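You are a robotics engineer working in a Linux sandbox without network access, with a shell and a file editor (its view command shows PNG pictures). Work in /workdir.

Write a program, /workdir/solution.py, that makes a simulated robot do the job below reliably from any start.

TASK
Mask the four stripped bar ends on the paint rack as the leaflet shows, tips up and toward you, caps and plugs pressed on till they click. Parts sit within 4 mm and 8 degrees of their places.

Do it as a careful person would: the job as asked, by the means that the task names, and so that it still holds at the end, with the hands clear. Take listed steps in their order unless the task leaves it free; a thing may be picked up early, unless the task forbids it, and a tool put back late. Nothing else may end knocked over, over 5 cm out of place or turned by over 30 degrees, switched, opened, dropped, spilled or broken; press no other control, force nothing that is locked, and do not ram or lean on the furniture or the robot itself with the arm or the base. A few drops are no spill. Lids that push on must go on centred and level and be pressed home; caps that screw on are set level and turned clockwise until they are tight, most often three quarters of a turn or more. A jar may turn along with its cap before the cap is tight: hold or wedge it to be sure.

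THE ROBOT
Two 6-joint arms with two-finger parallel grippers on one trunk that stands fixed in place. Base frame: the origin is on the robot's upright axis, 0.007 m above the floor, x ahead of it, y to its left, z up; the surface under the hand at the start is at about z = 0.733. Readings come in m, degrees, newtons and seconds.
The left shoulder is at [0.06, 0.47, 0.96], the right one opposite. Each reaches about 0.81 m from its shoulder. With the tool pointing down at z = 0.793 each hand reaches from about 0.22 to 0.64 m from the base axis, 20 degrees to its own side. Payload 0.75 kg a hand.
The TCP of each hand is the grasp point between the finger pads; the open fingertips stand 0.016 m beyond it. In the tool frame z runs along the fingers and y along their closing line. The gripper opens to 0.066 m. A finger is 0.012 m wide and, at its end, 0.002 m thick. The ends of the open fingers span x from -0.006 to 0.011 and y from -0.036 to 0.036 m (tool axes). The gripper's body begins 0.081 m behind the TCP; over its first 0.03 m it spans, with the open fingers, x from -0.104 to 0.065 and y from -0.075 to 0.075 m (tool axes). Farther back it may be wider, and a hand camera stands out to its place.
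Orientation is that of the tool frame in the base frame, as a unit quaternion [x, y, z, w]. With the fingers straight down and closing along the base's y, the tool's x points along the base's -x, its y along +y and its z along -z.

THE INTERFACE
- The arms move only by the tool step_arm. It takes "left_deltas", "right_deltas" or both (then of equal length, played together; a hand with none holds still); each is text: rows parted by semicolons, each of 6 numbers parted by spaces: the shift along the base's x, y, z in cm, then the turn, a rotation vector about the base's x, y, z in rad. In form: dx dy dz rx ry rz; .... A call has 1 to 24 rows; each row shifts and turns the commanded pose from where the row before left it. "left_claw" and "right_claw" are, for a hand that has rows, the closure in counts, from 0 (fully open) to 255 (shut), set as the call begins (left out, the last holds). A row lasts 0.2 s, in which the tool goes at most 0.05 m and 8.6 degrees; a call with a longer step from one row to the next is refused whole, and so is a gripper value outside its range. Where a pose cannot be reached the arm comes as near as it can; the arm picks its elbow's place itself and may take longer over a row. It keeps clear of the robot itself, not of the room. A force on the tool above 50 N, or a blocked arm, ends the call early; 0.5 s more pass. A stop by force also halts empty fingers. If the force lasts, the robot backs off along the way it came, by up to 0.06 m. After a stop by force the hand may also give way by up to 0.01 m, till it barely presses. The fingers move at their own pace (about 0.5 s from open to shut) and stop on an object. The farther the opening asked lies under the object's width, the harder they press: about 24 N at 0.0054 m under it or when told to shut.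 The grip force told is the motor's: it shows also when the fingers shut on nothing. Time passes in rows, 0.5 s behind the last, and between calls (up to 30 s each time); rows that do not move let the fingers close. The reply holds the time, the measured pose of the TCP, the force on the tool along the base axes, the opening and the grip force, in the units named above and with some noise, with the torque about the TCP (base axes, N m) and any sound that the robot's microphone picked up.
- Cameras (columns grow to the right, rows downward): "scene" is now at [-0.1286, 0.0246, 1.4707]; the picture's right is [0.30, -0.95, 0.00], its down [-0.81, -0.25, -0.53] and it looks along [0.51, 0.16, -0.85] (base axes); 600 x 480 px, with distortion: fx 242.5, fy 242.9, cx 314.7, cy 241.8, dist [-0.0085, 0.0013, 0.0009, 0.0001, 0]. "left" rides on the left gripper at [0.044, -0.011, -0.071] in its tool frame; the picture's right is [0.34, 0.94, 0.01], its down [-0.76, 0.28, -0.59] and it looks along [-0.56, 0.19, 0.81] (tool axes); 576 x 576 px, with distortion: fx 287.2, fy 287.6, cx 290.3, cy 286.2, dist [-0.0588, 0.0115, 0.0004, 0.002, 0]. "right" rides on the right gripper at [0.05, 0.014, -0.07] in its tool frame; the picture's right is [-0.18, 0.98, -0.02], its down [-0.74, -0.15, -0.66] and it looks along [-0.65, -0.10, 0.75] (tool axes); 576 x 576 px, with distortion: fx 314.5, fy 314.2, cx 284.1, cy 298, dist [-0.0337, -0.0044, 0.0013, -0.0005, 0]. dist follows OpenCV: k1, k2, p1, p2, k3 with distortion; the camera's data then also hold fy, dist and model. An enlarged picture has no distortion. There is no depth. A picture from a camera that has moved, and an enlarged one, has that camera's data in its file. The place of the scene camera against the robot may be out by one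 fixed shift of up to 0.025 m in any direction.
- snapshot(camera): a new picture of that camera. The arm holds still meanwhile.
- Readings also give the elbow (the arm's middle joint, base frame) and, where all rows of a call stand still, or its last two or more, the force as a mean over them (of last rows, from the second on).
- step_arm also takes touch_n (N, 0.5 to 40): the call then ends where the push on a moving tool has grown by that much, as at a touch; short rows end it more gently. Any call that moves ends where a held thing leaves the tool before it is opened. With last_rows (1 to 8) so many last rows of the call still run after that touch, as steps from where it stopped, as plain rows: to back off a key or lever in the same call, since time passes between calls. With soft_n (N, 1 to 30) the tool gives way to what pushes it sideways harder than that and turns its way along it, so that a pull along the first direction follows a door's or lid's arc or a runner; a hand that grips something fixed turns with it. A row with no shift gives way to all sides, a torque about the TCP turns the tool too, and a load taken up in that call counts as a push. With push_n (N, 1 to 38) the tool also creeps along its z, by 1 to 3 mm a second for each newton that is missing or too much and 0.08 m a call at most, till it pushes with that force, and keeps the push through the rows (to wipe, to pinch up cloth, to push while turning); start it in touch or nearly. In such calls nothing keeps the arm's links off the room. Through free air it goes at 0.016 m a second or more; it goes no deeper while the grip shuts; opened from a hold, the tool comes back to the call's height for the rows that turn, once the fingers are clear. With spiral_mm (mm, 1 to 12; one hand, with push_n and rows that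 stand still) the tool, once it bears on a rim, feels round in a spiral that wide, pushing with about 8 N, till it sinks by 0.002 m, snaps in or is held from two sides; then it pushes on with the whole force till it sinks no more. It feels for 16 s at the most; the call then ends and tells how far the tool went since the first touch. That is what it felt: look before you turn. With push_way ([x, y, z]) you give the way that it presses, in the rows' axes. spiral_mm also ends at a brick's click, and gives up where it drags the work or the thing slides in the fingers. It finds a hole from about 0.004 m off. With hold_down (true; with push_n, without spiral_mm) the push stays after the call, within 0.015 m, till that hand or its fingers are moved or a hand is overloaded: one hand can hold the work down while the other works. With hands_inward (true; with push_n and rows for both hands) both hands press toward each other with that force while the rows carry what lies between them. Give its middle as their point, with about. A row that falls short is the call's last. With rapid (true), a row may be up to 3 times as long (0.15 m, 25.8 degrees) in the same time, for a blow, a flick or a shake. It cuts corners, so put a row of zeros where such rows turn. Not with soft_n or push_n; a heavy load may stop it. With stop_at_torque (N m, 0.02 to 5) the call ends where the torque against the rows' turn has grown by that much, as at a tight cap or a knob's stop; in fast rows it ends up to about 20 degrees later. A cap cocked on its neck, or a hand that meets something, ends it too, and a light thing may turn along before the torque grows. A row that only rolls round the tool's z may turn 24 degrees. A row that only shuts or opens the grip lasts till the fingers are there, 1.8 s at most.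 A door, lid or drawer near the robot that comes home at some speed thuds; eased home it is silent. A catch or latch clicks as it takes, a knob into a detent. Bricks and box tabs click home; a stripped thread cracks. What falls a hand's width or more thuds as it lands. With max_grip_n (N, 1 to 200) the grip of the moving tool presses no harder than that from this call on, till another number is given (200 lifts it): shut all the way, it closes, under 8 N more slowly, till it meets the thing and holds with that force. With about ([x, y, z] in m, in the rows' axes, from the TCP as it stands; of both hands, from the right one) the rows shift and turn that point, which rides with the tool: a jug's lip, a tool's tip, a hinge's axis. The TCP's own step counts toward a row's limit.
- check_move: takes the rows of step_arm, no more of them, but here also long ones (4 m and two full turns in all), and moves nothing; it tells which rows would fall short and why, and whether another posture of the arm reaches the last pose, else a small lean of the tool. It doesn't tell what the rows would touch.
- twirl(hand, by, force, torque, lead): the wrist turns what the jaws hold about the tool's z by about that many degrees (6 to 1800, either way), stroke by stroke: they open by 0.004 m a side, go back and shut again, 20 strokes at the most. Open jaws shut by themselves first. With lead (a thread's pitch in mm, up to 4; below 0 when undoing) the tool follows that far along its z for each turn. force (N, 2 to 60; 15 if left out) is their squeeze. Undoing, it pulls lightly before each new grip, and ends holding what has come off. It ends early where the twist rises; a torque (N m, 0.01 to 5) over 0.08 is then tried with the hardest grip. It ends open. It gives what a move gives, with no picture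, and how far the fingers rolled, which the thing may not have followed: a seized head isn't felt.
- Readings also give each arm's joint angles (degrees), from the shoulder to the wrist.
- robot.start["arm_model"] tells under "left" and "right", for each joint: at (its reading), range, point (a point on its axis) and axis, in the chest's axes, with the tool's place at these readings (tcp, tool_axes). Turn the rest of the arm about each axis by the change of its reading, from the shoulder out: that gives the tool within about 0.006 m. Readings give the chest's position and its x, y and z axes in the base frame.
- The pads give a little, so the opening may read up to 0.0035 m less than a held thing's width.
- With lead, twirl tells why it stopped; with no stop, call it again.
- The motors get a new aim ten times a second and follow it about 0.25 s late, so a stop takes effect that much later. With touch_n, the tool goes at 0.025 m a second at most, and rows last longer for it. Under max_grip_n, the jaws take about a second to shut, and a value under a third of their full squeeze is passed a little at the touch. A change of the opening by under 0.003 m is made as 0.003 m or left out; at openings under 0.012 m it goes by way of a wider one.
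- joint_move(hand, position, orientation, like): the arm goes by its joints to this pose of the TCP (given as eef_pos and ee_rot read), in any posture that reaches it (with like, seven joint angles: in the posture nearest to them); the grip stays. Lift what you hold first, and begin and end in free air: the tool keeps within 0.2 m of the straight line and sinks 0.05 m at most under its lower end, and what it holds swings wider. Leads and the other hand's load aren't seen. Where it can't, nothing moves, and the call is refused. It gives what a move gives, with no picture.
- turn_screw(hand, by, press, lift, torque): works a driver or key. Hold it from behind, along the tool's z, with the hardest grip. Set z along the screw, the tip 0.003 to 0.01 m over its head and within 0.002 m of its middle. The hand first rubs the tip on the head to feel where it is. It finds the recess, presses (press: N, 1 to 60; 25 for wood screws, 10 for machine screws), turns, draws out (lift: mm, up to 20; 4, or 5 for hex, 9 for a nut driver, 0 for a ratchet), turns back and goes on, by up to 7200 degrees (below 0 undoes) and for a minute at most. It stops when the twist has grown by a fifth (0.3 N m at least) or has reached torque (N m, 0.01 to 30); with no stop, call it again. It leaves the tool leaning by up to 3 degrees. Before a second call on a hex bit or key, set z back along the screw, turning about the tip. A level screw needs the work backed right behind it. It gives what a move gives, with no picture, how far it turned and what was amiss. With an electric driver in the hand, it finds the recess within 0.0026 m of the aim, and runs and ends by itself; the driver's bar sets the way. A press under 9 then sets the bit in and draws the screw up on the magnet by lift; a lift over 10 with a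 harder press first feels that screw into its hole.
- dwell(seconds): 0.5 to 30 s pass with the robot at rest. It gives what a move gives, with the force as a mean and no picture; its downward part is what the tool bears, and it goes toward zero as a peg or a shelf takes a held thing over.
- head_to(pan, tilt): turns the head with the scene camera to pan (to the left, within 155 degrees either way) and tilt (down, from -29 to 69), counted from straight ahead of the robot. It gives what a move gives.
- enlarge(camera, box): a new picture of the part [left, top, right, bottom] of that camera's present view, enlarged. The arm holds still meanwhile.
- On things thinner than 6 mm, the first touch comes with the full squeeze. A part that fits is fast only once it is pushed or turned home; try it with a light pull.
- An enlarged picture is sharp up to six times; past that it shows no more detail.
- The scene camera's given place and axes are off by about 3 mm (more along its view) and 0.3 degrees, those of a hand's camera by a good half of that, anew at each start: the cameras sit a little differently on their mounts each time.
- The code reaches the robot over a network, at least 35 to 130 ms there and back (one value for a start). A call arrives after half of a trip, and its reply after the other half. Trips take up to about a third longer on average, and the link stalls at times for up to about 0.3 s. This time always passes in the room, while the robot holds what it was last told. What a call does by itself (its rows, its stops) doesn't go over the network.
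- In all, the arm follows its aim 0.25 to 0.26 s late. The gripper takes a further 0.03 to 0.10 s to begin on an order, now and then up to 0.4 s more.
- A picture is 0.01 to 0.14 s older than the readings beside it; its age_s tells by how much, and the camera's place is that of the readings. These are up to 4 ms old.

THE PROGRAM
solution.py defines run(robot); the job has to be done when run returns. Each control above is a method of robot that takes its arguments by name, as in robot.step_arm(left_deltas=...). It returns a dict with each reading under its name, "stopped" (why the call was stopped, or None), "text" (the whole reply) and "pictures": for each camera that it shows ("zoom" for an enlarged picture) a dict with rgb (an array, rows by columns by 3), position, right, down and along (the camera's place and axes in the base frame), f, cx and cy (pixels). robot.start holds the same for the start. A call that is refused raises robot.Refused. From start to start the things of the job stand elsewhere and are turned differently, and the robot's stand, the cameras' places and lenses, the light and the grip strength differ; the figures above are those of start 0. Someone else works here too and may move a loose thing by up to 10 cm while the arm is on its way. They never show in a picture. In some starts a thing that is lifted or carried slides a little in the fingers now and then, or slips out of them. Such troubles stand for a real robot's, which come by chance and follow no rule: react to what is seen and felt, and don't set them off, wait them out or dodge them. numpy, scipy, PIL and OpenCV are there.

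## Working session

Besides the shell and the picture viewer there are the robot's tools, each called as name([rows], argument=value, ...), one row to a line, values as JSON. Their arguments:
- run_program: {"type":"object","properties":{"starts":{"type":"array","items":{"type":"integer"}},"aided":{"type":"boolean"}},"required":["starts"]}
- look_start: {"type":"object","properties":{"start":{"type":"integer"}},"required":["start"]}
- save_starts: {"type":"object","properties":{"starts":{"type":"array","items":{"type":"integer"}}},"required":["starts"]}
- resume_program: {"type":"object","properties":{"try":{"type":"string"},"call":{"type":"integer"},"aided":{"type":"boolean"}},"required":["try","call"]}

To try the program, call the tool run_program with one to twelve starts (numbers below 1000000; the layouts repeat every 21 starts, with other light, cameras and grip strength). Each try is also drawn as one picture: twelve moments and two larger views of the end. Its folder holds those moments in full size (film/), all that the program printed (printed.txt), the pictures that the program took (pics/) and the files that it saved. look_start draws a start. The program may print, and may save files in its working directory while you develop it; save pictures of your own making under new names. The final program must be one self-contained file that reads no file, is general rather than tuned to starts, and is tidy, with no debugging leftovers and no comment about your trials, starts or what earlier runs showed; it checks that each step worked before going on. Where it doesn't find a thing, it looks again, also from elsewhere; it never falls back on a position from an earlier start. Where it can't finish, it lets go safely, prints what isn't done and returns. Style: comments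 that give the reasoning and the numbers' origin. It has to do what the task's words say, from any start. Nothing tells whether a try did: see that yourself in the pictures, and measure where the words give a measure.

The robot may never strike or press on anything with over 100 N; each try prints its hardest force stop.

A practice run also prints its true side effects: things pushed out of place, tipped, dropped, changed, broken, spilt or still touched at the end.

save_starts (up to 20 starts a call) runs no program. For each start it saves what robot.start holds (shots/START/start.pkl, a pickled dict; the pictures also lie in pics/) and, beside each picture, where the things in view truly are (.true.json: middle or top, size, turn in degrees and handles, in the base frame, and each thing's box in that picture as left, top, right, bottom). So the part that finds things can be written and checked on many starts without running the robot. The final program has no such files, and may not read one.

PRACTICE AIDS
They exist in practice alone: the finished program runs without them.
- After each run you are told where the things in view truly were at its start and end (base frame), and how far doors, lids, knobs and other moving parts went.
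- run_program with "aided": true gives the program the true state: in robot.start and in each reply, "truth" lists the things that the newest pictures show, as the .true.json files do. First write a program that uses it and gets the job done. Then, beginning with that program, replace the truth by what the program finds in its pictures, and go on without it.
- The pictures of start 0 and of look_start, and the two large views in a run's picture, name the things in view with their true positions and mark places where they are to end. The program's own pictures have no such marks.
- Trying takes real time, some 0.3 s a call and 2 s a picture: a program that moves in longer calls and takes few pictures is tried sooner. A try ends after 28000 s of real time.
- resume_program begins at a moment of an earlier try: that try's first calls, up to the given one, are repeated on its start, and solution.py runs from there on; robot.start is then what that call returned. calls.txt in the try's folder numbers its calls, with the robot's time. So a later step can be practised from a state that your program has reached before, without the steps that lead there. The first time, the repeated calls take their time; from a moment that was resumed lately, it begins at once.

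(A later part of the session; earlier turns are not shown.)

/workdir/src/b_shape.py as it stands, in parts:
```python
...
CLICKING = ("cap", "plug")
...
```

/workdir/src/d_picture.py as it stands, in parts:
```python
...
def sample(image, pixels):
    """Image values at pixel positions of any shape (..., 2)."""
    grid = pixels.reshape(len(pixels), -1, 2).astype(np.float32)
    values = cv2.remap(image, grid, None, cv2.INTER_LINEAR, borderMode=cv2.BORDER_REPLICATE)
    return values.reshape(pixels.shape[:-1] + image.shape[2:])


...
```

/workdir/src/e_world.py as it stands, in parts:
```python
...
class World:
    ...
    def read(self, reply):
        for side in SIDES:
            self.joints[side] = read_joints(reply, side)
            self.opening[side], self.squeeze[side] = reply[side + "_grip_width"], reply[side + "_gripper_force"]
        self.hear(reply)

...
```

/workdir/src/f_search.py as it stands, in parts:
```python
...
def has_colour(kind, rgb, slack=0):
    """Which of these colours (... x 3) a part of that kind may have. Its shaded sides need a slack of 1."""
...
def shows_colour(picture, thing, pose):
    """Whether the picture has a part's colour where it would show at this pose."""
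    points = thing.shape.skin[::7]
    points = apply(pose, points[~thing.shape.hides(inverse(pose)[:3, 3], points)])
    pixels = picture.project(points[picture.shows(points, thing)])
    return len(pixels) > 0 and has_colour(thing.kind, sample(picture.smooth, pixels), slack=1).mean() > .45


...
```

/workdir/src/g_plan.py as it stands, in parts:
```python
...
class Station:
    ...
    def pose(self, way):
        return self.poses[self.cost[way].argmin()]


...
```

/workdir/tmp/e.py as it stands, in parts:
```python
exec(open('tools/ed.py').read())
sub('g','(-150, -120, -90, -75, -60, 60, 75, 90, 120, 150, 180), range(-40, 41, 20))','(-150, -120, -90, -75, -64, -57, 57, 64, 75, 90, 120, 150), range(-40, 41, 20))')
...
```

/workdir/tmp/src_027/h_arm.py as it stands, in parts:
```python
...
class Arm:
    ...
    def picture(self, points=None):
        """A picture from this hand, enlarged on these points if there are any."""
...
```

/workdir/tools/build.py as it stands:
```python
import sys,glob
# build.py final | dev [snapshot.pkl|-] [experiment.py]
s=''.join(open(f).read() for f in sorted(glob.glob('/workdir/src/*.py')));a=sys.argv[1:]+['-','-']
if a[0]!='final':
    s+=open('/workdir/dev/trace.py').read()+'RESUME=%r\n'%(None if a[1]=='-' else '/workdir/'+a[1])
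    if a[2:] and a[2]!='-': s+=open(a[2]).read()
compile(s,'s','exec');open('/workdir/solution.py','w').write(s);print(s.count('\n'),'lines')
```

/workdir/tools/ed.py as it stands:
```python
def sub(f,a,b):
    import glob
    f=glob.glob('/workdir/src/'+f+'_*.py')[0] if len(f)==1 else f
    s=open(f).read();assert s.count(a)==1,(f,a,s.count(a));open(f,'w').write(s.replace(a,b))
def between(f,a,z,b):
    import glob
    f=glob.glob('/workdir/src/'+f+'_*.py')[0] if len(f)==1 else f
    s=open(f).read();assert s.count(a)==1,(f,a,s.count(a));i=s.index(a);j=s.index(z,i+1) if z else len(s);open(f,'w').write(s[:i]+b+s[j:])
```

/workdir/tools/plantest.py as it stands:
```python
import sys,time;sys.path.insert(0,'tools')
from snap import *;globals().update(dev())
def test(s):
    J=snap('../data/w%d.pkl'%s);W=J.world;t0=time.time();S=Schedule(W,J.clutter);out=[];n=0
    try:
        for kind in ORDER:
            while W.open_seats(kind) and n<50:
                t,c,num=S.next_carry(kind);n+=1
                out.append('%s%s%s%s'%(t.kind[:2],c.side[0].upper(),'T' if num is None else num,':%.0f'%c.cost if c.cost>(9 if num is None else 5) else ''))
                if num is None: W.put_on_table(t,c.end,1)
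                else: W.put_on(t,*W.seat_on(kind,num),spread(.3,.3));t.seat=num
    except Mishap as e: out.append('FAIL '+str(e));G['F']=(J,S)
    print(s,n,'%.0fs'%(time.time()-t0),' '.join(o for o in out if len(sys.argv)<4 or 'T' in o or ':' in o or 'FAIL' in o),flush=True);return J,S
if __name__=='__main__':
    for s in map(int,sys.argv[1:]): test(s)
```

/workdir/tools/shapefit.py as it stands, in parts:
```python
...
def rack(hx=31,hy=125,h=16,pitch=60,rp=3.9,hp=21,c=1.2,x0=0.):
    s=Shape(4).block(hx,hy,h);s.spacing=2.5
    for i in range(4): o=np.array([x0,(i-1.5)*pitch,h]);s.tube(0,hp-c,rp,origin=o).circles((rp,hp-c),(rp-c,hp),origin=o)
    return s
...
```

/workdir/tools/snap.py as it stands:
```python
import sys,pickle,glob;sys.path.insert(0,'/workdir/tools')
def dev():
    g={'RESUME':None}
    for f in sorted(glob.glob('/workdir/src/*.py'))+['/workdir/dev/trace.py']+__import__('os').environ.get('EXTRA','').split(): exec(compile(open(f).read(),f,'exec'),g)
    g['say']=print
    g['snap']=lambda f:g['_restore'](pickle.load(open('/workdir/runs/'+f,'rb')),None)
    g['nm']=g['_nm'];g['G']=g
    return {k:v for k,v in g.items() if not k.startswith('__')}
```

```bash
cd /workdir && export OMP_NUM_THREADS=1 && python - <<'E'
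exec(open('tools/ed.py').read())
sub('f','''    """Whether the picture has a part's colour where it would show at this pose."""
''','''    """Whether the picture has a part's colour where it would show at this pose.

    A cap or plug that could be anywhere has to have more of it: wood and its glints come close to their hues.
    """
''')
sub('f','''    return len(pixels) > 0 and has_colour(thing.kind, sample(picture.smooth, pixels), slack=1).mean() > .45
''','''    share = .66 if thing.kind in CLICKING and not thing.known else .45
    return len(pixels) > 0 and has_colour(thing.kind, sample(picture.smooth, pixels), slack=1).mean() > share
''')
E
cat src/a_base.py | head -60; nproc; timeout 560 python -u tools/stock.py 304:330 310:512 310:77 309:581 300:453 310:852 309:805
```

```text
from collections import Counter, namedtuple
from contextlib import suppress
from itertools import combinations, permutations, product

import cv2
import numpy as np
from scipy.linalg import block_diag
from scipy.spatial import ConvexHull, cKDTree
from scipy.spatial.transform import Rotation

MM = 1e-3
DEG = np.pi / 180
EX, EY, EZ = np.eye(3)


class Mishap(Exception):
    """A step did not go as planned; the job takes stock and tries again."""


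class FellShort(Mishap):
    """The robot found no joint angles for a row, and ended the call there."""


# ---------------------------------------------------------------- geometry

def unit(v):
    return v / np.maximum(np.linalg.norm(v, axis=-1, keepdims=True), 1e-12)


def rot(vector):
    """Rotation matrix of a rotation vector."""
    return cv2.Rodrigues(np.array(vector, float))[0]


def rotvec(R):
    """Rotation vector of a rotation matrix."""
    return cv2.Rodrigues(np.ascontiguousarray(R[:3, :3]))[0].ravel()


def skew(v):
    return np.array([[0, -v[2], v[1]], [v[2], 0, -v[0]], [-v[1], v[0], 0]])


def frame(p=(0, 0, 0), R=np.eye(3)):
    T = np.eye(4)
    T[:3, :3], T[:3, 3] = R, p
    return T


def inverse(T):
    return frame(-T[:3, :3].T @ T[:3, 3], T[:3, :3].T)


def apply(T, points):
    return points @ T[:3, :3].T + T[:3, 3]


def shifted(T, shift):
    return frame(T[:3, 3] + shift, T[:3, :3])

1
304:330
   cap1 q 0.82 m 2.63 known 1 [0.362 0.09  0.744] x [ 1.  0. -0.] z [ 0. -0.  1.]
   missing [] 1.1s
310:512
   cap1 q 0.81 m 2.60 known 1 [0.267 0.301 0.746] x [ 1. -0. -0.] z [0. 0. 1.]
   missing [] 1.4s
310:77
   missing [] 0.6s
309:581
   cap0 q 0.88 m 2.80 known 1 [ 0.485 -0.168  0.741] x [ 1. -0. -0.] z [ 0. -0.  1.]
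   missing [] 1.2s
300:453
   cap0 q 0.86 m 2.76 known 1 [0.448 0.033 0.743] x [ 1. -0. -0.] z [ 0. -0.  1.]
   missing [] 1.1s
310:852
   plug0 q 0.73 m 8.49 known 1 [0.336 0.037 0.746] x [ 1. -0.  0.] z [-0. -0.  1.]
   missing [] 1.5s
309:805
   plug3 q 0.68 m 2.11 known 1 [ 0.34  -0.092  0.745] x [1. 0. 0.] z [-0.  0.  1.]
   missing [] 1.2s
```

```bash
cd /workdir && export OMP_NUM_THREADS=1 && python - <<'E'
doc='''"""Mask four bar ends on the paint rack.

The leaflet's order, each step on all four pins: wooden spindle, rubber collar, bar end (square to
the rack, tip up and toward the robot), cap pressed on till it clicks, plug pushed in till it clicks.

The fits leave about 1 mm of play, while the hands lie millimetres and degrees from their readings.
So no move trusts the readings alone:
- Each part has a model, whose outline is fitted to the edges in the pictures. The models' sizes
  are in mm at a common scale of 1; the true scale and the table's height are measured each time.
- One Kalman filter (World) turns these fits into the poses of all things and the arms' errors.
- A part is lined up by pictures that show both it and its seat, and then eased on. The soft joints
  serve as springs: a force is made by commanding beyond the touch (Arm).
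- Grasps and paths are chosen by reach and by clearance from all that is on the table (Planner).
- Each step is checked by sight, grip width and clicks. After a mishap the hands are freed, the
  table is looked over, and the work goes on from what is seen (Job).
"""
'''
s=open('src/a_base.py').read()
if not s.startswith('"""'): open('src/a_base.py','w').write(doc+s)
E
python tools/build.py dev && (time timeout 500 python -u tools/mock.py 10 3=drop90,0,40,.4,-.1 7=slip 11=drop90,0,100,.38,.0 2>&1 | tail -30)
```

```text
2770 lines
Setback: the left arm was the held thing left
Setback: the left arm was the held thing left
All four bar ends are masked.
mock 10 calls 626 113s mounted 20 snapped 8 skew [0.5, 0.3, 0.5, 0.6] hits [('bar1', 262), ('bar0', 269), ('cap0', 411), ('cap1', 443), ('cap2', 505), ('holder3', 519), ('holder3', 542), ('holder3', 564), ('holder3', 586)]
real	1m53.104s
user	1m49.484s
sys	0m2.390s
```

```bash
cd /workdir && cat src/h_arm.py
```

```text
# ---------------------------------------------------------------- moving

def friction(q):
    """How far each joint's command has to lead it to move it, and how far gravity takes it along.

    Measured by reversing the joints; both grow with the lever of the weight that a joint bears.
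    """
    forearm = .7 * FOREARM * np.sin(q[1] + q[2])
    whole = forearm + UPPER_ARM[0] * np.cos(q[1]) + UPPER_ARM[2] * np.sin(q[1])
    return (np.array([.12, .5 + 1.65 * whole, .33 + .5 * forearm, .06, .16, .02]) * DEG,
            np.array([0, 3 * whole, 2.7 * forearm, 0, 0, 0]) * DEG)


STIFFNESS = np.array([43, 265, 227, 78, 37, 10.4])      # N m a radian, from how the joints give under load
SCATTER = np.array([.06, .12, .16, .05, .1, .05]) * DEG  # of where a joint that was moved comes to rest
STILL = np.zeros(6)


def past_straight_wrist(path):
    """The robot finds its joints from the poses, which near a straight wrist leave both rolls open.

    So the wrist is taken through there in one row of 8 degrees, with the other joints at rest.
    """
    path = path[:1] + [q for q in path[1:-1] if abs(q[4]) > 4 * DEG] + path[-1:]
    safe = path[:1]
    for a, b in zip(path, path[1:]):
        if a[4] * b[4] < 0:
            straight = a + (b - a) * a[4] / (a[4] - b[4])
            safe += [straight + np.eye(6)[4] * np.sign(q[4]) * 4 * DEG for q in (a, b)]
        safe.append(b)
    return safe


class Arm:
    """Moves one tool to true poses.

    A joint starts to move only once its command leads it by its friction band. So the rows carry
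    that lead along, and turn it round wherever the joint turns round. The joints are also springs
    of very different stiffness: to push straight, each is wound up by its own share of the force.
    """

    def __init__(self, robot, world, side):
        self.robot, self.world, self.side = robot, world, side
        self.lens = robot.start["pictures"][side]
        self.lead = np.zeros(6)    # command less joint angle, without gravity's share
        self.strain = np.zeros(6)  # the part of the lead that is meant to push
        self.asked = WIDEST        # the opening that the grip was last told
        self.parted = WIDEST       # the opening that the fingers came with, and let go with
        self.reply = robot.start

    @property
    def q(self):
        return self.world.joints[self.side] + self.world.x[World.OFFSETS[self.side]]

    @property
    def tool(self):
        return self.world.tool(self.side)[0]

    @property
    def opening(self):
        return self.world.opening[self.side]

    @property
    def holds(self):
        return self.opening > self.asked + .5 * MM and self.world.squeeze[self.side] > 2

    def joints_for(self, tool, roll_near):
        q = arm_joints(self.side, nudged(tool, -self.world.x[World.WOBBLE[self.side]]), roll_near)
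        if not ((q > JOINT_LOW) & (q < JOINT_HIGH)).all():
            raise Mishap("a pose is out of the %s arm's reach" % self.side)
        return q

    def send(self, rows, opening=None, **options):
        """Play rows of twists (m, rad)."""
        if opening is not None:
            self.asked = opening
            options[self.side + "_claw"] = int(np.clip(round(255 * (1 - opening / WIDEST)), 0, 255))
        for first in range(0, len(rows), 24):
            options[self.side + "_deltas"] = ";".join(
                "%.2f %.2f %.2f %.3f %.3f %.3f" % (*row[:3] * 100, *row[3:]) for row in rows[first:first + 24])
            self.reply = self.robot.step_arm(**options)
            self.world.read(self.reply)
            stopped = self.reply["stopped"]
            if stopped or "out of reach" in self.reply["text"]:
                self.lead, self.strain = STILL, STILL  # the robot has set the command to where the arm is
                raise (Mishap if stopped else FellShort)("the %s arm was %s" % (self.side, stopped or "out of reach"))

    def rows(self, commands):
        """Rows that take the command from the first of these true joint angles through the others."""
        offsets = self.world.x[World.OFFSETS[self.side]]
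        at, *goals = (arm_pose(self.side, q)[0] for q in past_straight_wrist([q - offsets for q in commands]))
        rows = []
        for goal in goals:
            whole = twist_between(at, goal)
            for left in range(int(max(np.linalg.norm(whole[:3]) / .049, np.linalg.norm(whole[3:]) / .147)), -1, -1):
                row = twist_between(at, goal) / (left + 1)
                rows.append(np.r_[row[:3].round(4), row[3:].round(3)])  # as the robot rounds them
                at = nudged(at, rows[-1])
        return rows

    def follow(self, path, opening=None, strain=None):
        """Go through a list of true joint angles; in touch with something if a strain is given."""
        start = q = self.q
        band, sag = friction(q)
        # A joint that is to stay is eased off its band's edge, or the command's jitter would move it.
        idle = np.maximum(band - 2.5 * SCATTER, 0)
        lead, way = np.clip(self.lead - self.strain, -idle, idle), np.zeros(6)
        commands, strains = [q + self.lead - sag], np.linspace(self.strain, STILL if strain is None else strain, len(path) + 1)
        for goal, self.strain in zip(path, strains[1:]):
            way = np.where(abs(goal - q) > .02 * DEG, np.sign(goal - q), way)
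            if len(commands) == 1:
                commands.append(q + np.where(way, way * band, lead) + strains[0] - sag)
            q, (band, sag) = goal, friction(goal)
            commands.append(q + np.where(way, way * band, lead) + self.strain - sag)
        self.send(self.rows(commands) + [STILL], opening)
        self.lead = commands[-1] + sag - self.q
        if strain is None:  # in free air a joint that has moved shows where its band ends
            gone = abs(self.q - start)
            trust = np.clip(gone / DEG, .4, 1) * (gone > SCATTER / 2) * abs(way)
            self.lead = np.clip(self.lead + trust * (way * band - self.lead), -band, band)

    def line(self, goal, step=10 * MM, **options):
        start, path = self.tool, [self.q]
        whole = twist_between(start, goal)
        n = int(max(np.linalg.norm(whole[:3]) / step, np.linalg.norm(whole[3:]) / .1)) + 1
        for i in range(n):
            path.append(self.joints_for(nudged(start, whole * (i + 1) / n), path[-1][3]))
        self.follow(eased(path)[1:], **options)

    def correction(self, goal, point, axis, across, along):
        """How far the tool's `point` is from where goal puts it, in units of the given distances
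        (and of 0.7 degrees), and the joint angles that set it right.

        Each of the big joints scatters by a mm at the tool, so it is moved only where that pays.
        """
        weight = np.eye(6) / (.7 * DEG)
        weight[:3, :3] = (np.eye(3) - np.outer(axis, axis)) / across + np.outer(axis, axis) / along
        weight = weight @ lever(goal[:3, :3] @ point)
        now, per_joint = arm_pose(self.side, self.q)
        error, A = weight @ twist_between(self.tool, goal), weight @ per_joint
        choices = []
        for big in product((0, 1), repeat=3):
            used, change, rest = A * np.r_[big, 1, 1, 1], np.zeros(6), error
            for _ in range(2):
                change += np.linalg.solve(used.T @ used + np.eye(6) / (8 * DEG) ** 2, used.T @ rest)
                rest = error - weight @ twist_between(now, arm_pose(self.side, self.q + change)[0])
            choices.append((rest @ rest + np.sum((used * SCATTER) ** 2) / 2, tuple(change)))
        return max(np.linalg.norm(error[:3]), np.linalg.norm(error[3:]) / 1.5), self.q + min(choices)[1]

    def settle(self, goal, point=PAD, axis=EZ, across=.7 * MM, along=1.2 * MM, tries=8):
        """Edge the tool on until its `point` is within these distances of where goal puts it.

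        Returns whether it came near that. A hand that stays 7 mm off is caught, and isn't driven on.
        """
        for done in range(tries + 1):
            error, q = self.correction(goal, point, axis, across, along)
            caught = done > 0 and np.linalg.norm(apply(goal, point) - apply(self.tool, point)) > 7 * MM
            if error < 1 + .08 * done or caught or done == tries:
                return error < 3 and not caught
            self.follow([q])

    def back_off(self, goal):
        """Draw back from something in the way. The first move may do little more than take the load off."""
        for _ in range(2):
            self.line(goal, 6 * MM)

    def pushing(self, force, point):
        """The strain with which the tool pushes by this force at its `point`."""
        tool, per_joint = arm_pose(self.side, self.q)
        return force @ (lever(tool[:3, :3] @ point) @ per_joint)[:3] / STIFFNESS

    def wiggle(self, q, point):
        """A path round these joint angles on which the wrist takes the tool's `point` about 2 mm out."""
        tool, per_joint = arm_pose(self.side, q)
        levers = np.linalg.norm((lever(tool[:3, :3] @ point) @ per_joint)[:3, 3:5], axis=0)
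        roll, pitch = np.eye(6)[3:5] * np.minimum(2 * MM / levers, DEG)[:, None]
        return [q + pitch, q + roll, q - pitch, q - roll, q]

    def bear_on(self, q, direction, point, forces):
        """From these joint angles push with each of the forces in turn, till something clicks or gives way.

        The command is moved against any sideways drift of the tool's `point`. Returns the last force.
        """
        world, (band, sag) = self.world, friction(q)
        snaps, (tool, per_joint) = world.snaps[world.at_pin], arm_pose(self.side, q)
        per_shift = np.linalg.pinv(lever(tool[:3, :3] @ point) @ per_joint, .005)[:, :3]
        with suppress(Mishap):  # the robot's own limit may end the push
            for force in forces:
                self.strain = self.pushing(direction * force, point)
                command = q + self.strain + np.clip(2 * self.strain, -band, band) - sag
                self.send(self.rows([self.q + self.lead - sag, command]) + [STILL])
                self.lead = command + sag - self.q
                drift = apply(arm_pose(self.side, self.q)[0], point) - apply(tool, point)
                if world.snaps[world.at_pin] > snaps or np.linalg.norm(drift) > 9 * MM:
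                    break
                q = q - .6 * per_shift @ (drift - direction * (drift @ direction))
            self.relax()
        return force

    def relax(self):
        """Stop pushing, so that the hand won't jump when it lets go."""
        if self.strain.any() or (abs(self.lead) > friction(self.q)[0] + .7 * DEG).any():
            self.follow([self.q], strain=STILL)

    def grip(self, opening, gently=False):
        """Under a force limit the fingers close more slowly, and so don't bounce off what they are to hold lightly."""
        limit = 14 if gently else 200
        try:
            self.send(2 * [STILL], opening, max_grip_n=limit)
        except Mishap:  # a jolt as the fingers meet a part can stop the call
            self.send(2 * [STILL], opening, max_grip_n=limit)

    def picture(self, points=None):
        """A picture from this hand, enlarged on these points if there are any."""
        world, lens = self.world, self.lens
        size = np.shape(lens["rgb"])[0]
        middle, half = np.full(2, size / 2), size / 2
        if points is not None:
            seen = apply(inverse(self.tool @ world.mounts[self.side]), points)
            seen[:, 2] = np.maximum(seen[:, 2], .02)
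            pixels = np.clip(lens["f"] * seen[:, :2] / seen[:, 2:] + (lens["cx"], lens["cy"]), 0, size)
            half = min(np.ptp(pixels, axis=0).max() / 2 + lens["f"] * .025 / seen[:, 2].mean(), half)
            middle = np.clip((pixels.min(0) + pixels.max(0)) / 2, half, size - half)
        box = [int(edge) for edge in np.r_[middle - half, middle + half]]
        reply = self.robot.enlarge(camera=self.side, box=box)
        world.hear(reply)
        picture = Picture(self.side, reply["pictures"]["zoom"])
        tool = picture.told @ inverse(world.mounts[self.side])
        world.joints[self.side] = refined_joints(self.side, world.joints[self.side], tool)
        world.prepare(picture)
        return picture
```

```bash
cd /workdir && cat runs/02*/printed.txt | grep -i setback | sort | uniq -c | sort -rn | cut -c1-200 | head -30; grep -n "hits" tools/mock.py | cut -c1-260
```

```text
     28 Setback: there is no way to carry a bar to its place
     22 Setback: injected drop
     11 Setback: the fingers missed the cap
      8 Setback: there is no way to carry a spindle to its place
      6 Setback: the collar isn't where it was
      4 Setback: the right arm was stopped in row 3 (right hand): the force on the tool passed its limit at 50 N (the readings are from after the stop); the commanded pose is now the measured one
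      3 Setback: a mounted bar doesn't show where it was
      2 Setback: the right arm fell short of its path
      2 Setback: the collar doesn't show on its seat
      2 Setback: the cap doesn't show in the hand
      2 Setback: the bar isn't where it was
      2 Setback: the bar doesn't show on its seat
      1 Setback: the right arm was stopped in row 9 (right hand): the held thing left the tool; the commanded pose is now the measured one
      1 Setback: the right arm was stopped in row 6 (right hand): the held thing left the tool; the commanded pose is now the measured one
      1 Setback: the right arm was stopped in row 3 (right hand): the held thing left the tool; the commanded pose is now the measured one
      1 Setback: the right arm was out of reach
      1 Setback: the plug isn't where it was
      1 Setback: the left arm was stopped in row 6 (left hand): the held thing left the tool; the commanded pose is now the measured one
      1 Setback: the left arm was stopped in row 5 (left hand): the held thing left the tool; the commanded pose is now the measured one
      1 Setback: the left arm was stopped in row 3 (left hand): the force on the tool passed its limit at 53 N (the readings are from after the stop); the commanded pose is now the measured one
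      1 Setback: the fingers missed the collar
      1 Setback: the collar doesn't show in the hand
      1 Setback: the cap isn't where it was
23:        s.cmd={h:arm_pose(h,s.q[h]-friction(s.q[h])[1])[0] for h in SIDES};s.w=dict(left=.066,right=.066);s.t=0;s.events=dict(e.split('=') for e in events);s.picks=0;s.snapped=set();s.hits=set();s.once=set();s.hung={}
77:            if pts[:,2].min()<s.W.table-.001: s.hits.add(('table',G['_D'].n))
83:                    if t.shape.tree.query(apply(inverse(P),pts)/s.W.scale,distance_upper_bound=.001)[0].min()<1 and np.linalg.norm(row[:3])>.005: s.hits.add((nm(t),G['_D'].n))
112:    print('mock',n,'calls',D.n,'%.0fs'%(time.time()-t0),'mounted',sum(t.seat is not None for t in M.T),'snapped',len(M.snapped),'skew',[round(float(M.W.skew(b)/DEG),1) for b in M.W.known('bar') if b.seat is not None],'hits',sorted(M.hits,key=lambda e:e[1])
```

```bash
cd /workdir && export OMP_NUM_THREADS=1 && time timeout 570 python -u tools/plantest.py 0 1 2 3 4 5 6 7 8 9 10 11 12 13 14 15 16 17 18 19 2>&1 | cut -c1-420 | tail -24
```

```text
PLAN (spindle0,carry(right 2.2 pitch 48 from [ 0.379 -0.167  0.738] to [0.56  0.041 0.756]),0) cpu 0.4
PLAN (spindle3,carry(left 1.0 pitch 0 from [0.348 0.31  0.738] to [0.528 0.225 0.755]),3) cpu 0.4
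PLAN (spindle1,carry(left 1.0 pitch 8 from [0.269 0.189 0.738] to [0.539 0.164 0.755]),2) cpu 0.3
PLAN (spindle2,carry(left 1.2 pitch 16 from [0.478 0.07  0.738] to [0.549 0.103 0.755]),1) cpu 0.3
PLAN (collar0,carry(left 1.0 pitch 8 from [0.448 0.222 0.738] to [0.539 0.164 0.827]),2) cpu 0.5
PLAN (collar3,carry(left 1.0 pitch 0 from [0.298 0.3   0.738] to [0.528 0.225 0.827]),3) cpu 0.4
PLAN (collar1,carry(left 1.2 pitch 16 from [0.465 0.142 0.738] to [0.549 0.103 0.827]),1) cpu 0.3
PLAN (collar2,carry(left 1.7 pitch 32 from [0.251 0.371 0.738] to [0.56  0.041 0.827]),0) cpu 0.2
PLAN (cap0,carry(left 2.7 pitch 24 from [0.462 0.012 0.738] to [ 0.39  -0.07   0.738]),None) cpu 1.3
PLAN (cap1,carry(left 2.5 pitch 0 from [0.411 0.147 0.738] to [0.31  0.34  0.738]),None) cpu 1.4
PLAN (bar1,carry(left 1.0 pitch 0 from [0.521 0.273 0.738] to [0.528 0.225 0.793]),3) cpu 0.8
PLAN (bar0,carry(left 1.0 pitch 0 from [0.514 0.378 0.738] to [0.539 0.164 0.794]),2) cpu 0.8
PLAN (bar2,carry(right 3.0 pitch -32 from [ 0.589 -0.027  0.738] to [0.56  0.041 0.794]),0) cpu 0.6
PLAN (bar3,carry(right 4.6 pitch 16 from [ 0.59  -0.114  0.738] to [0.36  0.1   0.738]),None) cpu 3.8
PLAN (bar3,carry(left 1.3 pitch -8 from [0.36  0.1   0.738] to [0.549 0.103 0.794]),1) cpu 0.1
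PLAN (cap1,carry(left 1.0 pitch 0 from [0.31  0.34  0.738] to [0.528 0.225 0.819]),3) cpu 0.5
PLAN (cap2,carry(left 1.1 pitch 8 from [0.315 0.233 0.738] to [0.539 0.164 0.819]),2) cpu 0.4
PLAN (cap0,carry(left 1.2 pitch 24 from [ 0.39  -0.07   0.738] to [0.549 0.103 0.819]),1) cpu 0.4
PLAN (cap3,carry(right 2.2 pitch 48 from [ 0.559 -0.175  0.738] to [0.56  0.041 0.819]),0) cpu 0.1
PLAN (plug3,carry(left 1.2 pitch 8 from [0.286 0.067 0.743] to [0.444 0.085 0.824]),1) cpu 0.2
PLAN (plug1,carry(left 1.2 pitch 8 from [0.285 0.021 0.743] to [0.454 0.023 0.824]),0) cpu 0.2
PLAN (plug0,carry(left 1.2 pitch 8 from [ 0.285 -0.025  0.743] to [0.433 0.146 0.824]),2) cpu 0.1
PLAN (plug2,carry(left 1.2 pitch 8 from [0.286 0.113 0.743] to [0.423 0.207 0.824]),3) cpu 0.1
19 23 14s caLT caLT baRT
real	6m2.057s
user	5m59.057s
sys	0m2.005s
```

```bash
cd /workdir && python tools/build.py dev && rm -rf tmp/src_028 && cp -r src tmp/src_028
```

```text
2770 lines
```

run_program(starts=[230,231,232,233,234,235,236,237,238,239])

```text
start 230: the program ran to its end; ended at 1256 s after 794 calls; force stops 0; side effects: none; picture: runs/028_start230/film.png
truly, at the start (base frame, m): wooden spindle middle [0.346, 0.127, 0.778], turned 83.0 degrees; masking collar middle [0.426, -0.087, 0.744], turned -20.0 degrees; stripped bar end middle [0.543, 0.102, 0.762], turned -160.0 degrees; wooden spindle middle [0.412, 0.222, 0.778], turned 25.0 degrees; masking collar middle [0.468, -0.055, 0.744], turned -64.0 degrees; stripped bar end middle [0.323, -0.025, 0.762], turned -88.0 degrees; wooden spindle middle [0.338, -0.194, 0.778], turned -33.0 degrees; masking collar middle [0.398, 0.084, 0.744], turned 107.0 degrees; stripped bar end middle [0.527, -0.25, 0.762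], turned 161.0 degrees; wooden spindle middle [0.297, -0.341, 0.778], turned 167.0 degrees; masking collar middle [0.369, -0.329, 0.744], turned -153.0 degrees; stripped bar end middle [0.546, -0.338, 0.762], turned -173.0 degrees; masking cap middle [0.341, 0.222, 0.748], turned 127.0 degrees; masking plug middle [0.613, 0.198, 0.759], turned -28.0 degrees; masking cap middle [0.542, -0.03, 0.748], turned 129.0 degrees; masking plug middle [0.564, 0.197, 0.759], turned -125.0 degrees
truly, at the end (base frame, m): wooden spindle middle [0.597, -0.11, 0.798], turned 48.0 degrees; masking collar middle [0.599, 0.024, 0.796], turned 31.0 degrees; stripped bar end middle [0.551, 0.025, 0.823], turned 179.0 degrees; wooden spindle middle [0.598, 0.024, 0.798], turned 26.0 degrees; masking collar middle [0.598, -0.043, 0.796], turned -101.0 degrees; stripped bar end middle [0.549, -0.11, 0.823], turned -180.0 degrees; wooden spindle middle [0.596, -0.177, 0.798], turned 20.0 degrees; masking collar middle [0.596, -0.177, 0.796], turned 65.0 degrees; stripped bar end middle [0.55, -0.041, 0.823], turned 178.0 degrees; wooden spindle middle [0.598, -0.043, 0.798], turned 16.0 degrees; masking collar middle [0.597, -0.11, 0.796], turned -132.0 degrees; stripped bar end middle [0.549, -0.176, 0.823], turned 180.0 degrees; masking cap middle [0.597, 0.024, 0.836], turned 77.0 degrees; masking plug middle [0.469, -0.11, 0.84], turned 80.0 degrees; masking cap middle [0.596, -0.11, 0.836], turned 130.0 degrees; masking plug middle [0.468, -0.176, 0.84], turned 129.0 degrees
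Setback: the fingers missed the collar
All four bar ends are masked.

start 231: the program ran to its end; ended at 1087 s after 668 calls; force stops 0; side effects: none; picture: runs/028_start231/film.png
truly, at the start (base frame, m): wooden spindle middle [0.477, 0.197, 0.77], turned -17.0 degrees; masking collar middle [0.247, 0.393, 0.738], turned 27.0 degrees; stripped bar end middle [0.471, 0.433, 0.755], turned -172.0 degrees; wooden spindle middle [0.535, 0.507, 0.77], turned -45.0 degrees; masking collar middle [0.309, -0.102, 0.738], turned -66.0 degrees; stripped bar end middle [0.479, 0.366, 0.755], turned -163.0 degrees; wooden spindle middle [0.462, 0.096, 0.77], turned 179.0 degrees; masking collar middle [0.421, 0.221, 0.738], turned 52.0 degrees; stripped bar end middle [0.318, 0.243, 0.755], turned -107.0 degrees; wooden spindle middle [0.34, -0.053, 0.77], turned -74.0 degrees; masking collar middle [0.396, -0.133, 0.738], turned -38.0 degrees; stripped bar end middle [0.52, -0.068, 0.755], turned 174.0 degrees; masking cap middle [0.273, 0.47, 0.741], turned 168.0 degrees; masking plug middle [0.576, 0.023, 0.752], turned -91.0 degrees; masking cap middle [0.289, -0.011, 0.741], turned 15.0 degrees; masking plug middle [0.53, 0.012, 0.752], turned 173.0 degrees
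truly, at the end (base frame, m): wooden spindle middle [0.537, 0.276, 0.789], turned -1.0 degrees; stripped bar end middle [0.492, 0.27, 0.812], turned -171.0 degrees; wooden spindle middle [0.546, 0.214, 0.789], turned -82.0 degrees; stripped bar end middle [0.511, 0.144, 0.812], turned -172.0 degrees; masking collar middle [0.546, 0.213, 0.787], turned 55.0 degrees; stripped bar end middle [0.501, 0.208, 0.812], turned -173.0 degrees; stripped bar end middle [0.52, 0.081, 0.812], turned -171.0 degrees; masking cap middle [0.554, 0.151, 0.825], turned -117.0 degrees; masking plug middle [0.425, 0.198, 0.828], turned -177.0 degrees; masking cap middle [0.545, 0.214, 0.825], turned 54.0 degrees; masking plug middle [0.444, 0.069, 0.828], turned 123.0 degrees; masking cap middle [0.564, 0.088, 0.825], turned -32.0 degrees; masking plug middle [0.435, 0.133, 0.828], turned -7.0 degrees; masking cap middle [0.536, 0.276, 0.825], turned -170.0 degrees; masking plug middle [0.416, 0.258, 0.828], turned 116.0 degrees; thick washer middle [0.224, 0.534, 0.764], turned -82.0 degrees
Setback: the fingers met something on their way down
All four bar ends are masked.

start 232: the program ran to its end; ended at 1124 s after 742 calls; force stops 0; side effects: none; picture: runs/028_start232/film.png
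truly, at the start (base frame, m): wooden spindle middle [0.621, 0.413, 0.775], turned -107.0 degrees; masking collar middle [0.493, 0.056, 0.745], turned 154.0 degrees; stripped bar end middle [0.471, 0.345, 0.761], turned 175.0 degrees; wooden spindle middle [0.475, 0.199, 0.775], turned -11.0 degrees; masking collar middle [0.369, -0.152, 0.745], turned -90.0 degrees; stripped bar end middle [0.276, 0.138, 0.761], turned -95.0 degrees; wooden spindle middle [0.416, -0.243, 0.775], turned -38.0 degrees; masking collar middle [0.323, -0.2, 0.745], turned -65.0 degrees; stripped bar end middle [0.499, 0.275, 0.761], turned 17.0 degrees; wooden spindle middle [0.348, 0.136, 0.775], turned 141.0 degrees; masking collar middle [0.406, 0.092, 0.745], turned -89.0 degrees; stripped bar end middle [0.537, -0.049, 0.761], turned -8.0 degrees; masking cap middle [0.359, 0.265, 0.749], turned 95.0 degrees; masking plug middle [0.578, -0.117, 0.758], turned -131.0 degrees; masking cap middle [0.296, 0.358, 0.749], turned 90.0 degrees; masking plug middle [0.536, -0.127, 0.758], turned -36.0 degrees
truly, at the end (base frame, m): wooden spindle middle [0.563, 0.083, 0.792], turned -163.0 degrees; masking collar middle [0.557, 0.141, 0.791], turned 143.0 degrees; stripped bar end middle [0.516, 0.137, 0.814], turned -175.0 degrees; wooden spindle middle [0.557, 0.141, 0.792], turned -5.0 degrees; stripped bar end middle [0.521, 0.08, 0.814], turned -176.0 degrees; wooden spindle middle [0.568, 0.025, 0.792], turned 129.0 degrees; stripped bar end middle [0.511, 0.196, 0.814], turned -175.0 degrees; wooden spindle middle [0.552, 0.199, 0.792], turned 156.0 degrees; masking collar middle [0.552, 0.199, 0.791], turned -82.0 degrees; stripped bar end middle [0.526, 0.021, 0.814],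 turned -174.0 degrees; masking cap middle [0.567, 0.025, 0.825], turned 71.0 degrees; masking plug middle [0.441, 0.19, 0.828], turned 124.0 degrees; masking cap middle [0.552, 0.199, 0.825], turned -1.0 degrees; masking plug middle [0.451, 0.075, 0.828], turned -72.0 degrees; masking cap middle [0.557, 0.141, 0.825], turned -48.0 degrees; masking plug middle [0.456, 0.015, 0.828], turned 114.0 degrees
All four bar ends are masked.

start 233: the program ran to its end; ended at 1144 s after 725 calls; force stops 0; side effects: none; picture: runs/028_start233/film.png
truly, at the start (base frame, m): wooden spindle middle [0.314, 0.245, 0.77], turned 38.0 degrees; masking collar middle [0.529, -0.008, 0.741], turned 127.0 degrees; stripped bar end middle [0.56, 0.305, 0.756], turned -171.0 degrees; wooden spindle middle [0.698, 0.301, 0.77], turned 176.0 degrees; masking collar middle [0.366, -0.164, 0.741], turned 105.0 degrees; stripped bar end middle [0.572, 0.209, 0.756], turned -179.0 degrees; wooden spindle middle [0.347, -0.265, 0.77], turned 69.0 degrees; masking collar middle [0.462, -0.262, 0.741], turned -163.0 degrees; stripped bar end middle [0.581, -0.146, 0.756], turned 169.0 degrees; wooden spindle middle [0.463, -0.197, 0.77], turned 145.0 degrees; masking collar middle [0.561, 0.148, 0.741], turned -79.0 degrees; stripped bar end middle [0.591, -0.223, 0.756], turned 176.0 degrees; masking cap middle [0.445, 0.06, 0.744], turned -155.0 degrees; masking plug middle [0.334, 0.098, 0.754], turned 4.0 degrees; masking cap middle [0.547, -0.066, 0.744], turned -37.0 degrees; masking plug middle [0.345, 0.056, 0.754], turned -92.0 degrees
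truly, at the end (base frame, m): wooden spindle middle [0.62, 0.076, 0.787], turned -155.0 degrees; stripped bar end middle [0.575, 0.131, 0.808], turned -177.0 degrees; wooden spindle middle [0.616, 0.134, 0.787], turned 155.0 degrees; masking collar middle [0.624, 0.019, 0.786], turned 116.0 degrees; stripped bar end middle [0.579, 0.074, 0.808], turned -178.0 degrees; wooden spindle middle [0.628, -0.039, 0.787], turned -144.0 degrees; masking collar middle [0.628, -0.039, 0.786], turned -127.0 degrees; stripped bar end middle [0.583, 0.015, 0.808], turned -175.0 degrees; wooden spindle middle [0.624, 0.019, 0.787], turned 133.0 degrees; masking collar middle [0.616, 0.134, 0.786], turned -106.0 degrees; stripped bar end middle [0.587, -0.042, 0.808], turned -176.0 degrees; masking cap middle [0.615, 0.134, 0.82], turned -157.0 degrees; masking plug middle [0.514, 0.009, 0.823], turned -105.0 degrees; masking cap middle [0.627, -0.039, 0.82], turned -67.0 degrees; masking plug middle [0.509, 0.071, 0.823], turned 135.0 degrees; masking cap middle [0.623, 0.019, 0.82], turned 172.0 degrees
All four bar ends are masked.

start 234: the program ran to its end; ended at 1174 s after 756 calls; force stops 1, the hardest at 69 N; side effects: none; picture: runs/028_start234/film.png
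truly, at the start (base frame, m): wooden spindle middle [0.352, 0.179, 0.784], turned -127.0 degrees; masking collar middle [0.419, -0.23, 0.754], turned 101.0 degrees; stripped bar end middle [0.593, 0.113, 0.769], turned 178.0 degrees; wooden spindle middle [0.496, -0.209, 0.784], turned 159.0 degrees; masking collar middle [0.495, -0.028, 0.754], turned -85.0 degrees; stripped bar end middle [0.584, 0.037, 0.769], turned 164.0 degrees; wooden spindle middle [0.449, -0.447, 0.784], turned 128.0 degrees; masking collar middle [0.361, -0.317, 0.754], turned -163.0 degrees; stripped bar end middle [0.508, -0.291, 0.769], turned -171.0 degrees; wooden spindle middle [0.405, -0.054, 0.784], turned 26.0 degrees; masking collar middle [0.393, 0.136, 0.754], turned 161.0 degrees; stripped bar end middle [0.491, -0.363, 0.769], turned 164.0 degrees; masking cap middle [0.418, 0.229, 0.757], turned 86.0 degrees; masking plug middle [0.345, -0.026, 0.767], turned -173.0 degrees; masking cap middle [0.524, 0.165, 0.757], turned 59.0 degrees; masking plug middle [0.339, -0.068, 0.767], turned 142.0 degrees
truly, at the end (base frame, m): wooden spindle middle [0.606, -0.034, 0.801], turned -111.0 degrees; masking collar middle [0.581, -0.206, 0.799], turned 46.0 degrees; stripped bar end middle [0.565, -0.029, 0.822], turned 174.0 degrees; wooden spindle middle [0.598, -0.091, 0.801], turned -156.0 degrees; stripped bar end middle [0.557, -0.086, 0.822], turned 173.0 degrees; stripped bar end middle [0.54, -0.2, 0.822], turned 172.0 degrees; wooden spindle middle [0.59, -0.149, 0.801], turned 13.0 degrees; masking collar middle [0.606, -0.033, 0.799], turned 135.0 degrees; stripped bar end middle [0.549, -0.142, 0.822], turned 171.0 degrees; masking cap middle [0.589, -0.149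, 0.834], turned 49.0 degrees; masking plug middle [0.487, -0.077, 0.836], turned -75.0 degrees; masking cap middle [0.605, -0.033, 0.834], turned -29.0 degrees; masking plug middle [0.495, -0.021, 0.836], turned -99.0 degrees; masking cap middle [0.581, -0.206, 0.834], turned 130.0 degrees; masking plug middle [0.479, -0.131, 0.836], turned -94.0 degrees; masking cap middle [0.597, -0.091, 0.834], turned -109.0 degrees
All four bar ends are masked.

start 235: the program ran to its end; ended at 1273 s after 861 calls; force stops 0; side effects: none; picture: runs/028_start235/film.png
truly, at the start (base frame, m): wooden spindle middle [0.466, 0.162, 0.776], turned -73.0 degrees; masking collar middle [0.412, -0.039, 0.746], turned -91.0 degrees; stripped bar end middle [0.576, 0.122, 0.762], turned 152.0 degrees; wooden spindle middle [0.402, 0.171, 0.776], turned 76.0 degrees; masking collar middle [0.48, -0.042, 0.746], turned -133.0 degrees; stripped bar end middle [0.563, 0.028, 0.762], turned 155.0 degrees; wooden spindle middle [0.427, -0.416, 0.776], turned -24.0 degrees; masking collar middle [0.438, -0.229, 0.746], turned 1.0 degrees; stripped bar end middle [0.492, -0.294, 0.762], turned 180.0 degrees; wooden spindle middle [0.426, -0.184, 0.776], turned 21.0 degrees; masking collar middle [0.407, -0.142, 0.746], turned -55.0 degrees; stripped bar end middle [0.472, -0.375, 0.762], turned 166.0 degrees; masking cap middle [0.472, -0.118, 0.749], turned 96.0 degrees; masking plug middle [0.354, 0.044, 0.759], turned 128.0 degrees; masking cap middle [0.314, -0.299, 0.749], turned 33.0 degrees; masking plug middle [0.338, 0.002, 0.759], turned -89.0 degrees
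truly, at the end (base frame, m): wooden spindle middle [0.588, -0.114, 0.794], turned -115.0 degrees; masking collar middle [0.588, -0.115, 0.793], turned -134.0 degrees; stripped bar end middle [0.546, -0.106, 0.817], turned 170.0 degrees; wooden spindle middle [0.599, -0.055, 0.794], turned 86.0 degrees; masking collar middle [0.599, -0.055, 0.793], turned -162.0 degrees; stripped bar end middle [0.557, -0.047, 0.816], turned 170.0 degrees; masking collar middle [0.566, -0.233, 0.793], turned 16.0 degrees; stripped bar end middle [0.534, -0.167, 0.816], turned 171.0 degrees; wooden spindle middle [0.577, -0.174, 0.794], turned 28.0 degrees; masking collar middle [0.577, -0.174, 0.793], turned -78.0 degrees; stripped bar end middle [0.523, -0.226, 0.816], turned 171.0 degrees; masking cap middle [0.576, -0.174, 0.829], turned 52.0 degrees; masking plug middle [0.451, -0.214, 0.831], turned -114.0 degrees; masking cap middle [0.587, -0.114, 0.829], turned 101.0 degrees; masking plug middle [0.462, -0.155, 0.831], turned 33.0 degrees; masking cap middle [0.598, -0.055, 0.829], turned -30.0 degrees
All four bar ends are masked.

start 236: the program ran to its end; ended at 1197 s after 768 calls; force stops 0; side effects: none; picture: runs/028_start236/film.png
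truly, at the start (base frame, m): wooden spindle middle [0.329, 0.268, 0.777], turned -139.0 degrees; masking collar middle [0.468, 0.184, 0.747], turned 175.0 degrees; stripped bar end middle [0.559, 0.353, 0.762], turned 179.0 degrees; wooden spindle middle [0.397, 0.426, 0.777], turned 120.0 degrees; masking collar middle [0.541, 0.051, 0.747], turned 153.0 degrees; stripped bar end middle [0.556, 0.28, 0.762], turned 168.0 degrees; wooden spindle middle [0.467, 0.139, 0.777], turned -157.0 degrees; masking collar middle [0.365, -0.127, 0.747], turned -124.0 degrees; stripped bar end middle [0.584, -0.076, 0.762], turned 180.0 degrees; wooden spindle middle [0.454, -0.087, 0.777], turned 42.0 degrees; masking collar middle [0.411, 0.236, 0.747], turned -170.0 degrees; stripped bar end middle [0.427, 0.064, 0.762], turned -90.0 degrees; masking cap middle [0.511, 0.22, 0.75], turned -131.0 degrees; masking plug middle [0.659, -0.126, 0.76], turned -87.0 degrees; masking cap middle [0.566, -0.019, 0.75], turned -41.0 degrees; masking plug middle [0.618, -0.139, 0.76], turned 4.0 degrees
truly, at the end (base frame, m): wooden spindle middle [0.628, 0.034, 0.794], turned 9.0 degrees; masking collar middle [0.616, 0.209, 0.792], turned 145.0 degrees; stripped bar end middle [0.575, 0.206, 0.815], turned -177.0 degrees; wooden spindle middle [0.616, 0.209, 0.794], turned 49.0 degrees; masking collar middle [0.62, 0.151, 0.792], turned 163.0 degrees; stripped bar end middle [0.579, 0.149, 0.815], turned -177.0 degrees; wooden spindle middle [0.62, 0.151, 0.794], turned -164.0 degrees; masking collar middle [0.624, 0.093, 0.792], turned -110.0 degrees; stripped bar end middle [0.587, 0.031, 0.815], turned -174.0 degrees; wooden spindle middle [0.624, 0.093, 0.794], turned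 62.0 degrees; masking collar middle [0.628, 0.035, 0.792], turned 176.0 degrees; stripped bar end middle [0.583, 0.088, 0.815], turned -174.0 degrees; masking cap middle [0.624, 0.093, 0.827], turned -166.0 degrees; masking plug middle [0.508, 0.146, 0.83], turned 140.0 degrees; masking cap middle [0.628, 0.034, 0.827], turned -74.0 degrees; masking plug middle [0.505, 0.201, 0.83], turned 91.0 degrees
All four bar ends are masked.

start 237: the program ran to its end; ended at 1283 s after 830 calls; force stops 0; side effects: none; picture: runs/028_start237/film.png
truly, at the start (base frame, m): wooden spindle middle [0.336, 0.1, 0.78], turned 65.0 degrees; masking collar middle [0.517, -0.122, 0.747], turned -109.0 degrees; stripped bar end middle [0.551, 0.15, 0.765], turned 174.0 degrees; wooden spindle middle [0.423, 0.136, 0.78], turned 173.0 degrees; masking collar middle [0.322, -0.222, 0.747], turned 147.0 degrees; stripped bar end middle [0.573, 0.087, 0.765], turned -177.0 degrees; wooden spindle middle [0.394, -0.189, 0.78], turned 169.0 degrees; masking collar middle [0.321, -0.323, 0.747], turned -79.0 degrees; stripped bar end middle [0.53, -0.26, 0.765], turned 158.0 degrees; wooden spindle middle [0.518, -0.446, 0.78], turned -28.0 degrees; masking collar middle [0.471, -0.057, 0.747], turned -151.0 degrees; stripped bar end middle [0.53, -0.362, 0.765], turned -174.0 degrees; masking cap middle [0.394, 0.033, 0.751], turned 132.0 degrees; masking plug middle [0.297, -0.012, 0.762], turned -94.0 degrees; masking cap middle [0.477, -0.184, 0.751], turned 14.0 degrees; masking plug middle [0.295, -0.06, 0.762], turned -157.0 degrees
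truly, at the end (base frame, m): wooden spindle middle [0.594, -0.064, 0.799], turned -10.0 degrees; stripped bar end middle [0.548, -0.062, 0.823], turned 177.0 degrees; wooden spindle middle [0.598, 0.0, 0.799], turned -173.0 degrees; masking collar middle [0.598, 0.001, 0.798], turned -169.0 degrees; stripped bar end middle [0.552, 0.002, 0.823], turned 178.0 degrees; wooden spindle middle [0.587, -0.193, 0.799], turned 158.0 degrees; masking collar middle [0.594, -0.064, 0.798], turned -23.0 degrees; stripped bar end middle [0.545, -0.125, 0.823], turned 176.0 degrees; wooden spindle middle [0.591, -0.128, 0.799], turned 36.0 degrees; stripped bar end middle [0.541, -0.191, 0.823], turned 178.0 degrees; masking cap middle [0.59, -0.128, 0.836], turned 108.0 degrees; masking plug middle [0.474, 0.005, 0.84], turned 32.0 degrees; masking cap middle [0.597, 0.001, 0.836], turned 41.0 degrees; masking plug middle [0.47, -0.057, 0.838], turned -55.0 degrees; masking cap middle [0.593, -0.064, 0.836], turned 168.0 degrees; masking plug middle [0.467, -0.12, 0.84], turned -38.0 degrees
All four bar ends are masked.

start 238: the program ran to its end; ended at 1378 s after 850 calls; force stops 0; side effects: none; picture: runs/028_start238/film.png
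truly, at the start (base frame, m): wooden spindle middle [0.446, 0.133, 0.769], turned 172.0 degrees; masking collar middle [0.394, -0.039, 0.738], turned -133.0 degrees; stripped bar end middle [0.314, -0.099, 0.754], turned 98.0 degrees; wooden spindle middle [0.652, 0.055, 0.769], turned 56.0 degrees; masking collar middle [0.337, 0.265, 0.738], turned -100.0 degrees; stripped bar end middle [0.557, 0.158, 0.754], turned -175.0 degrees; wooden spindle middle [0.536, 0.111, 0.769], turned -53.0 degrees; masking collar middle [0.415, -0.191, 0.738], turned 60.0 degrees; stripped bar end middle [0.557, -0.19, 0.754], turned 176.0 degrees; wooden spindle middle [0.502, -0.325, 0.769], turned 131.0 degrees; masking collar middle [0.459, -0.092, 0.738], turned 178.0 degrees; stripped bar end middle [0.54, -0.247, 0.754], turned 179.0 degrees; masking cap middle [0.477, 0.015, 0.741], turned -145.0 degrees; masking plug middle [0.494, 0.221, 0.752], turned -68.0 degrees; masking cap middle [0.369, 0.186, 0.741], turned -124.0 degrees; masking plug middle [0.54, 0.219, 0.752], turned 116.0 degrees
truly, at the end (base frame, m): wooden spindle middle [0.593, -0.048, 0.787], turned 128.0 degrees; masking collar middle [0.598, 0.075, 0.786], turned -71.0 degrees; stripped bar end middle [0.552, 0.015, 0.81], turned 177.0 degrees; wooden spindle middle [0.595, 0.013, 0.787], turned 57.0 degrees; masking collar middle [0.596, 0.013, 0.786], turned -33.0 degrees; stripped bar end middle [0.554, 0.077, 0.81], turned 177.0 degrees; wooden spindle middle [0.597, 0.075, 0.787], turned -71.0 degrees; masking collar middle [0.594, -0.048, 0.786], turned 23.0 degrees; stripped bar end middle [0.55, -0.047, 0.81], turned 178.0 degrees; masking collar middle [0.591, -0.11, 0.786], turned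 -167.0 degrees; stripped bar end middle [0.548, -0.109, 0.81], turned 180.0 degrees; masking cap middle [0.592, -0.048, 0.823], turned 167.0 degrees; masking plug middle [0.475, -0.044, 0.826], turned -56.0 degrees; masking cap middle [0.595, 0.013, 0.823], turned -105.0 degrees; masking plug middle [0.477, 0.018, 0.826], turned -47.0 degrees; masking cap middle [0.597, 0.075, 0.823], turned -136.0 degrees
All four bar ends are masked.

start 239: the program ran to its end; ended at 1296 s after 824 calls; force stops 0; side effects: none; picture: runs/028_start239/film.png
truly, at the start (base frame, m): wooden spindle middle [0.374, -0.019, 0.773], turned 139.0 degrees; masking collar middle [0.63, -0.054, 0.74], turned -25.0 degrees; stripped bar end middle [0.532, 0.158, 0.757], turned 8.0 degrees; wooden spindle middle [0.373, 0.062, 0.773], turned 153.0 degrees; masking collar middle [0.354, 0.105, 0.74], turned -103.0 degrees; stripped bar end middle [0.287, -0.067, 0.757], turned -87.0 degrees; wooden spindle middle [0.465, -0.15, 0.773], turned -60.0 degrees; masking collar middle [0.506, -0.347, 0.74], turned -12.0 degrees; stripped bar end middle [0.543, -0.211, 0.757], turned 177.0 degrees; wooden spindle middle [0.404, -0.33, 0.773], turned 93.0 degrees; masking collar middle [0.484, 0.074, 0.74], turned -145.0 degrees; stripped bar end middle [0.529, -0.275, 0.757], turned -167.0 degrees; masking cap middle [0.306, 0.128, 0.744], turned -16.0 degrees; masking plug middle [0.461, 0.224, 0.755], turned 164.0 degrees; masking cap middle [0.321, 0.234, 0.744], turned -166.0 degrees; masking plug middle [0.508, 0.221, 0.755], turned 110.0 degrees
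truly, at the end (base frame, m): wooden spindle middle [0.573, 0.013, 0.791], turned 112.0 degrees; masking collar middle [0.575, -0.05, 0.79], turned -11.0 degrees; stripped bar end middle [0.527, 0.075, 0.815], turned -179.0 degrees; wooden spindle middle [0.572, 0.076, 0.791], turned 143.0 degrees; masking collar middle [0.573, 0.012, 0.79], turned -2.0 degrees; stripped bar end middle [0.528, 0.011, 0.815], turned -178.0 degrees; wooden spindle middle [0.576, -0.114, 0.791], turned -46.0 degrees; masking collar middle [0.576, -0.114, 0.79], turned 59.0 degrees; stripped bar end middle [0.529, -0.053, 0.814], turned -178.0 degrees; wooden spindle middle [0.574, -0.051, 0.791], turned -95.0 degrees; masking collar middle [0.572, 0.076, 0.79], turned -169.0 degrees; stripped bar end middle [0.531, -0.115, 0.815], turned -178.0 degrees; masking cap middle [0.573, -0.051, 0.828], turned -42.0 degrees; masking plug middle [0.454, -0.117, 0.831], turned -84.0 degrees; masking cap middle [0.572, 0.013, 0.828], turned 153.0 degrees; masking plug middle [0.45, 0.074, 0.831], turned -49.0 degrees
Setback: the plug doesn't show on its seat
All four bar ends are masked.
```

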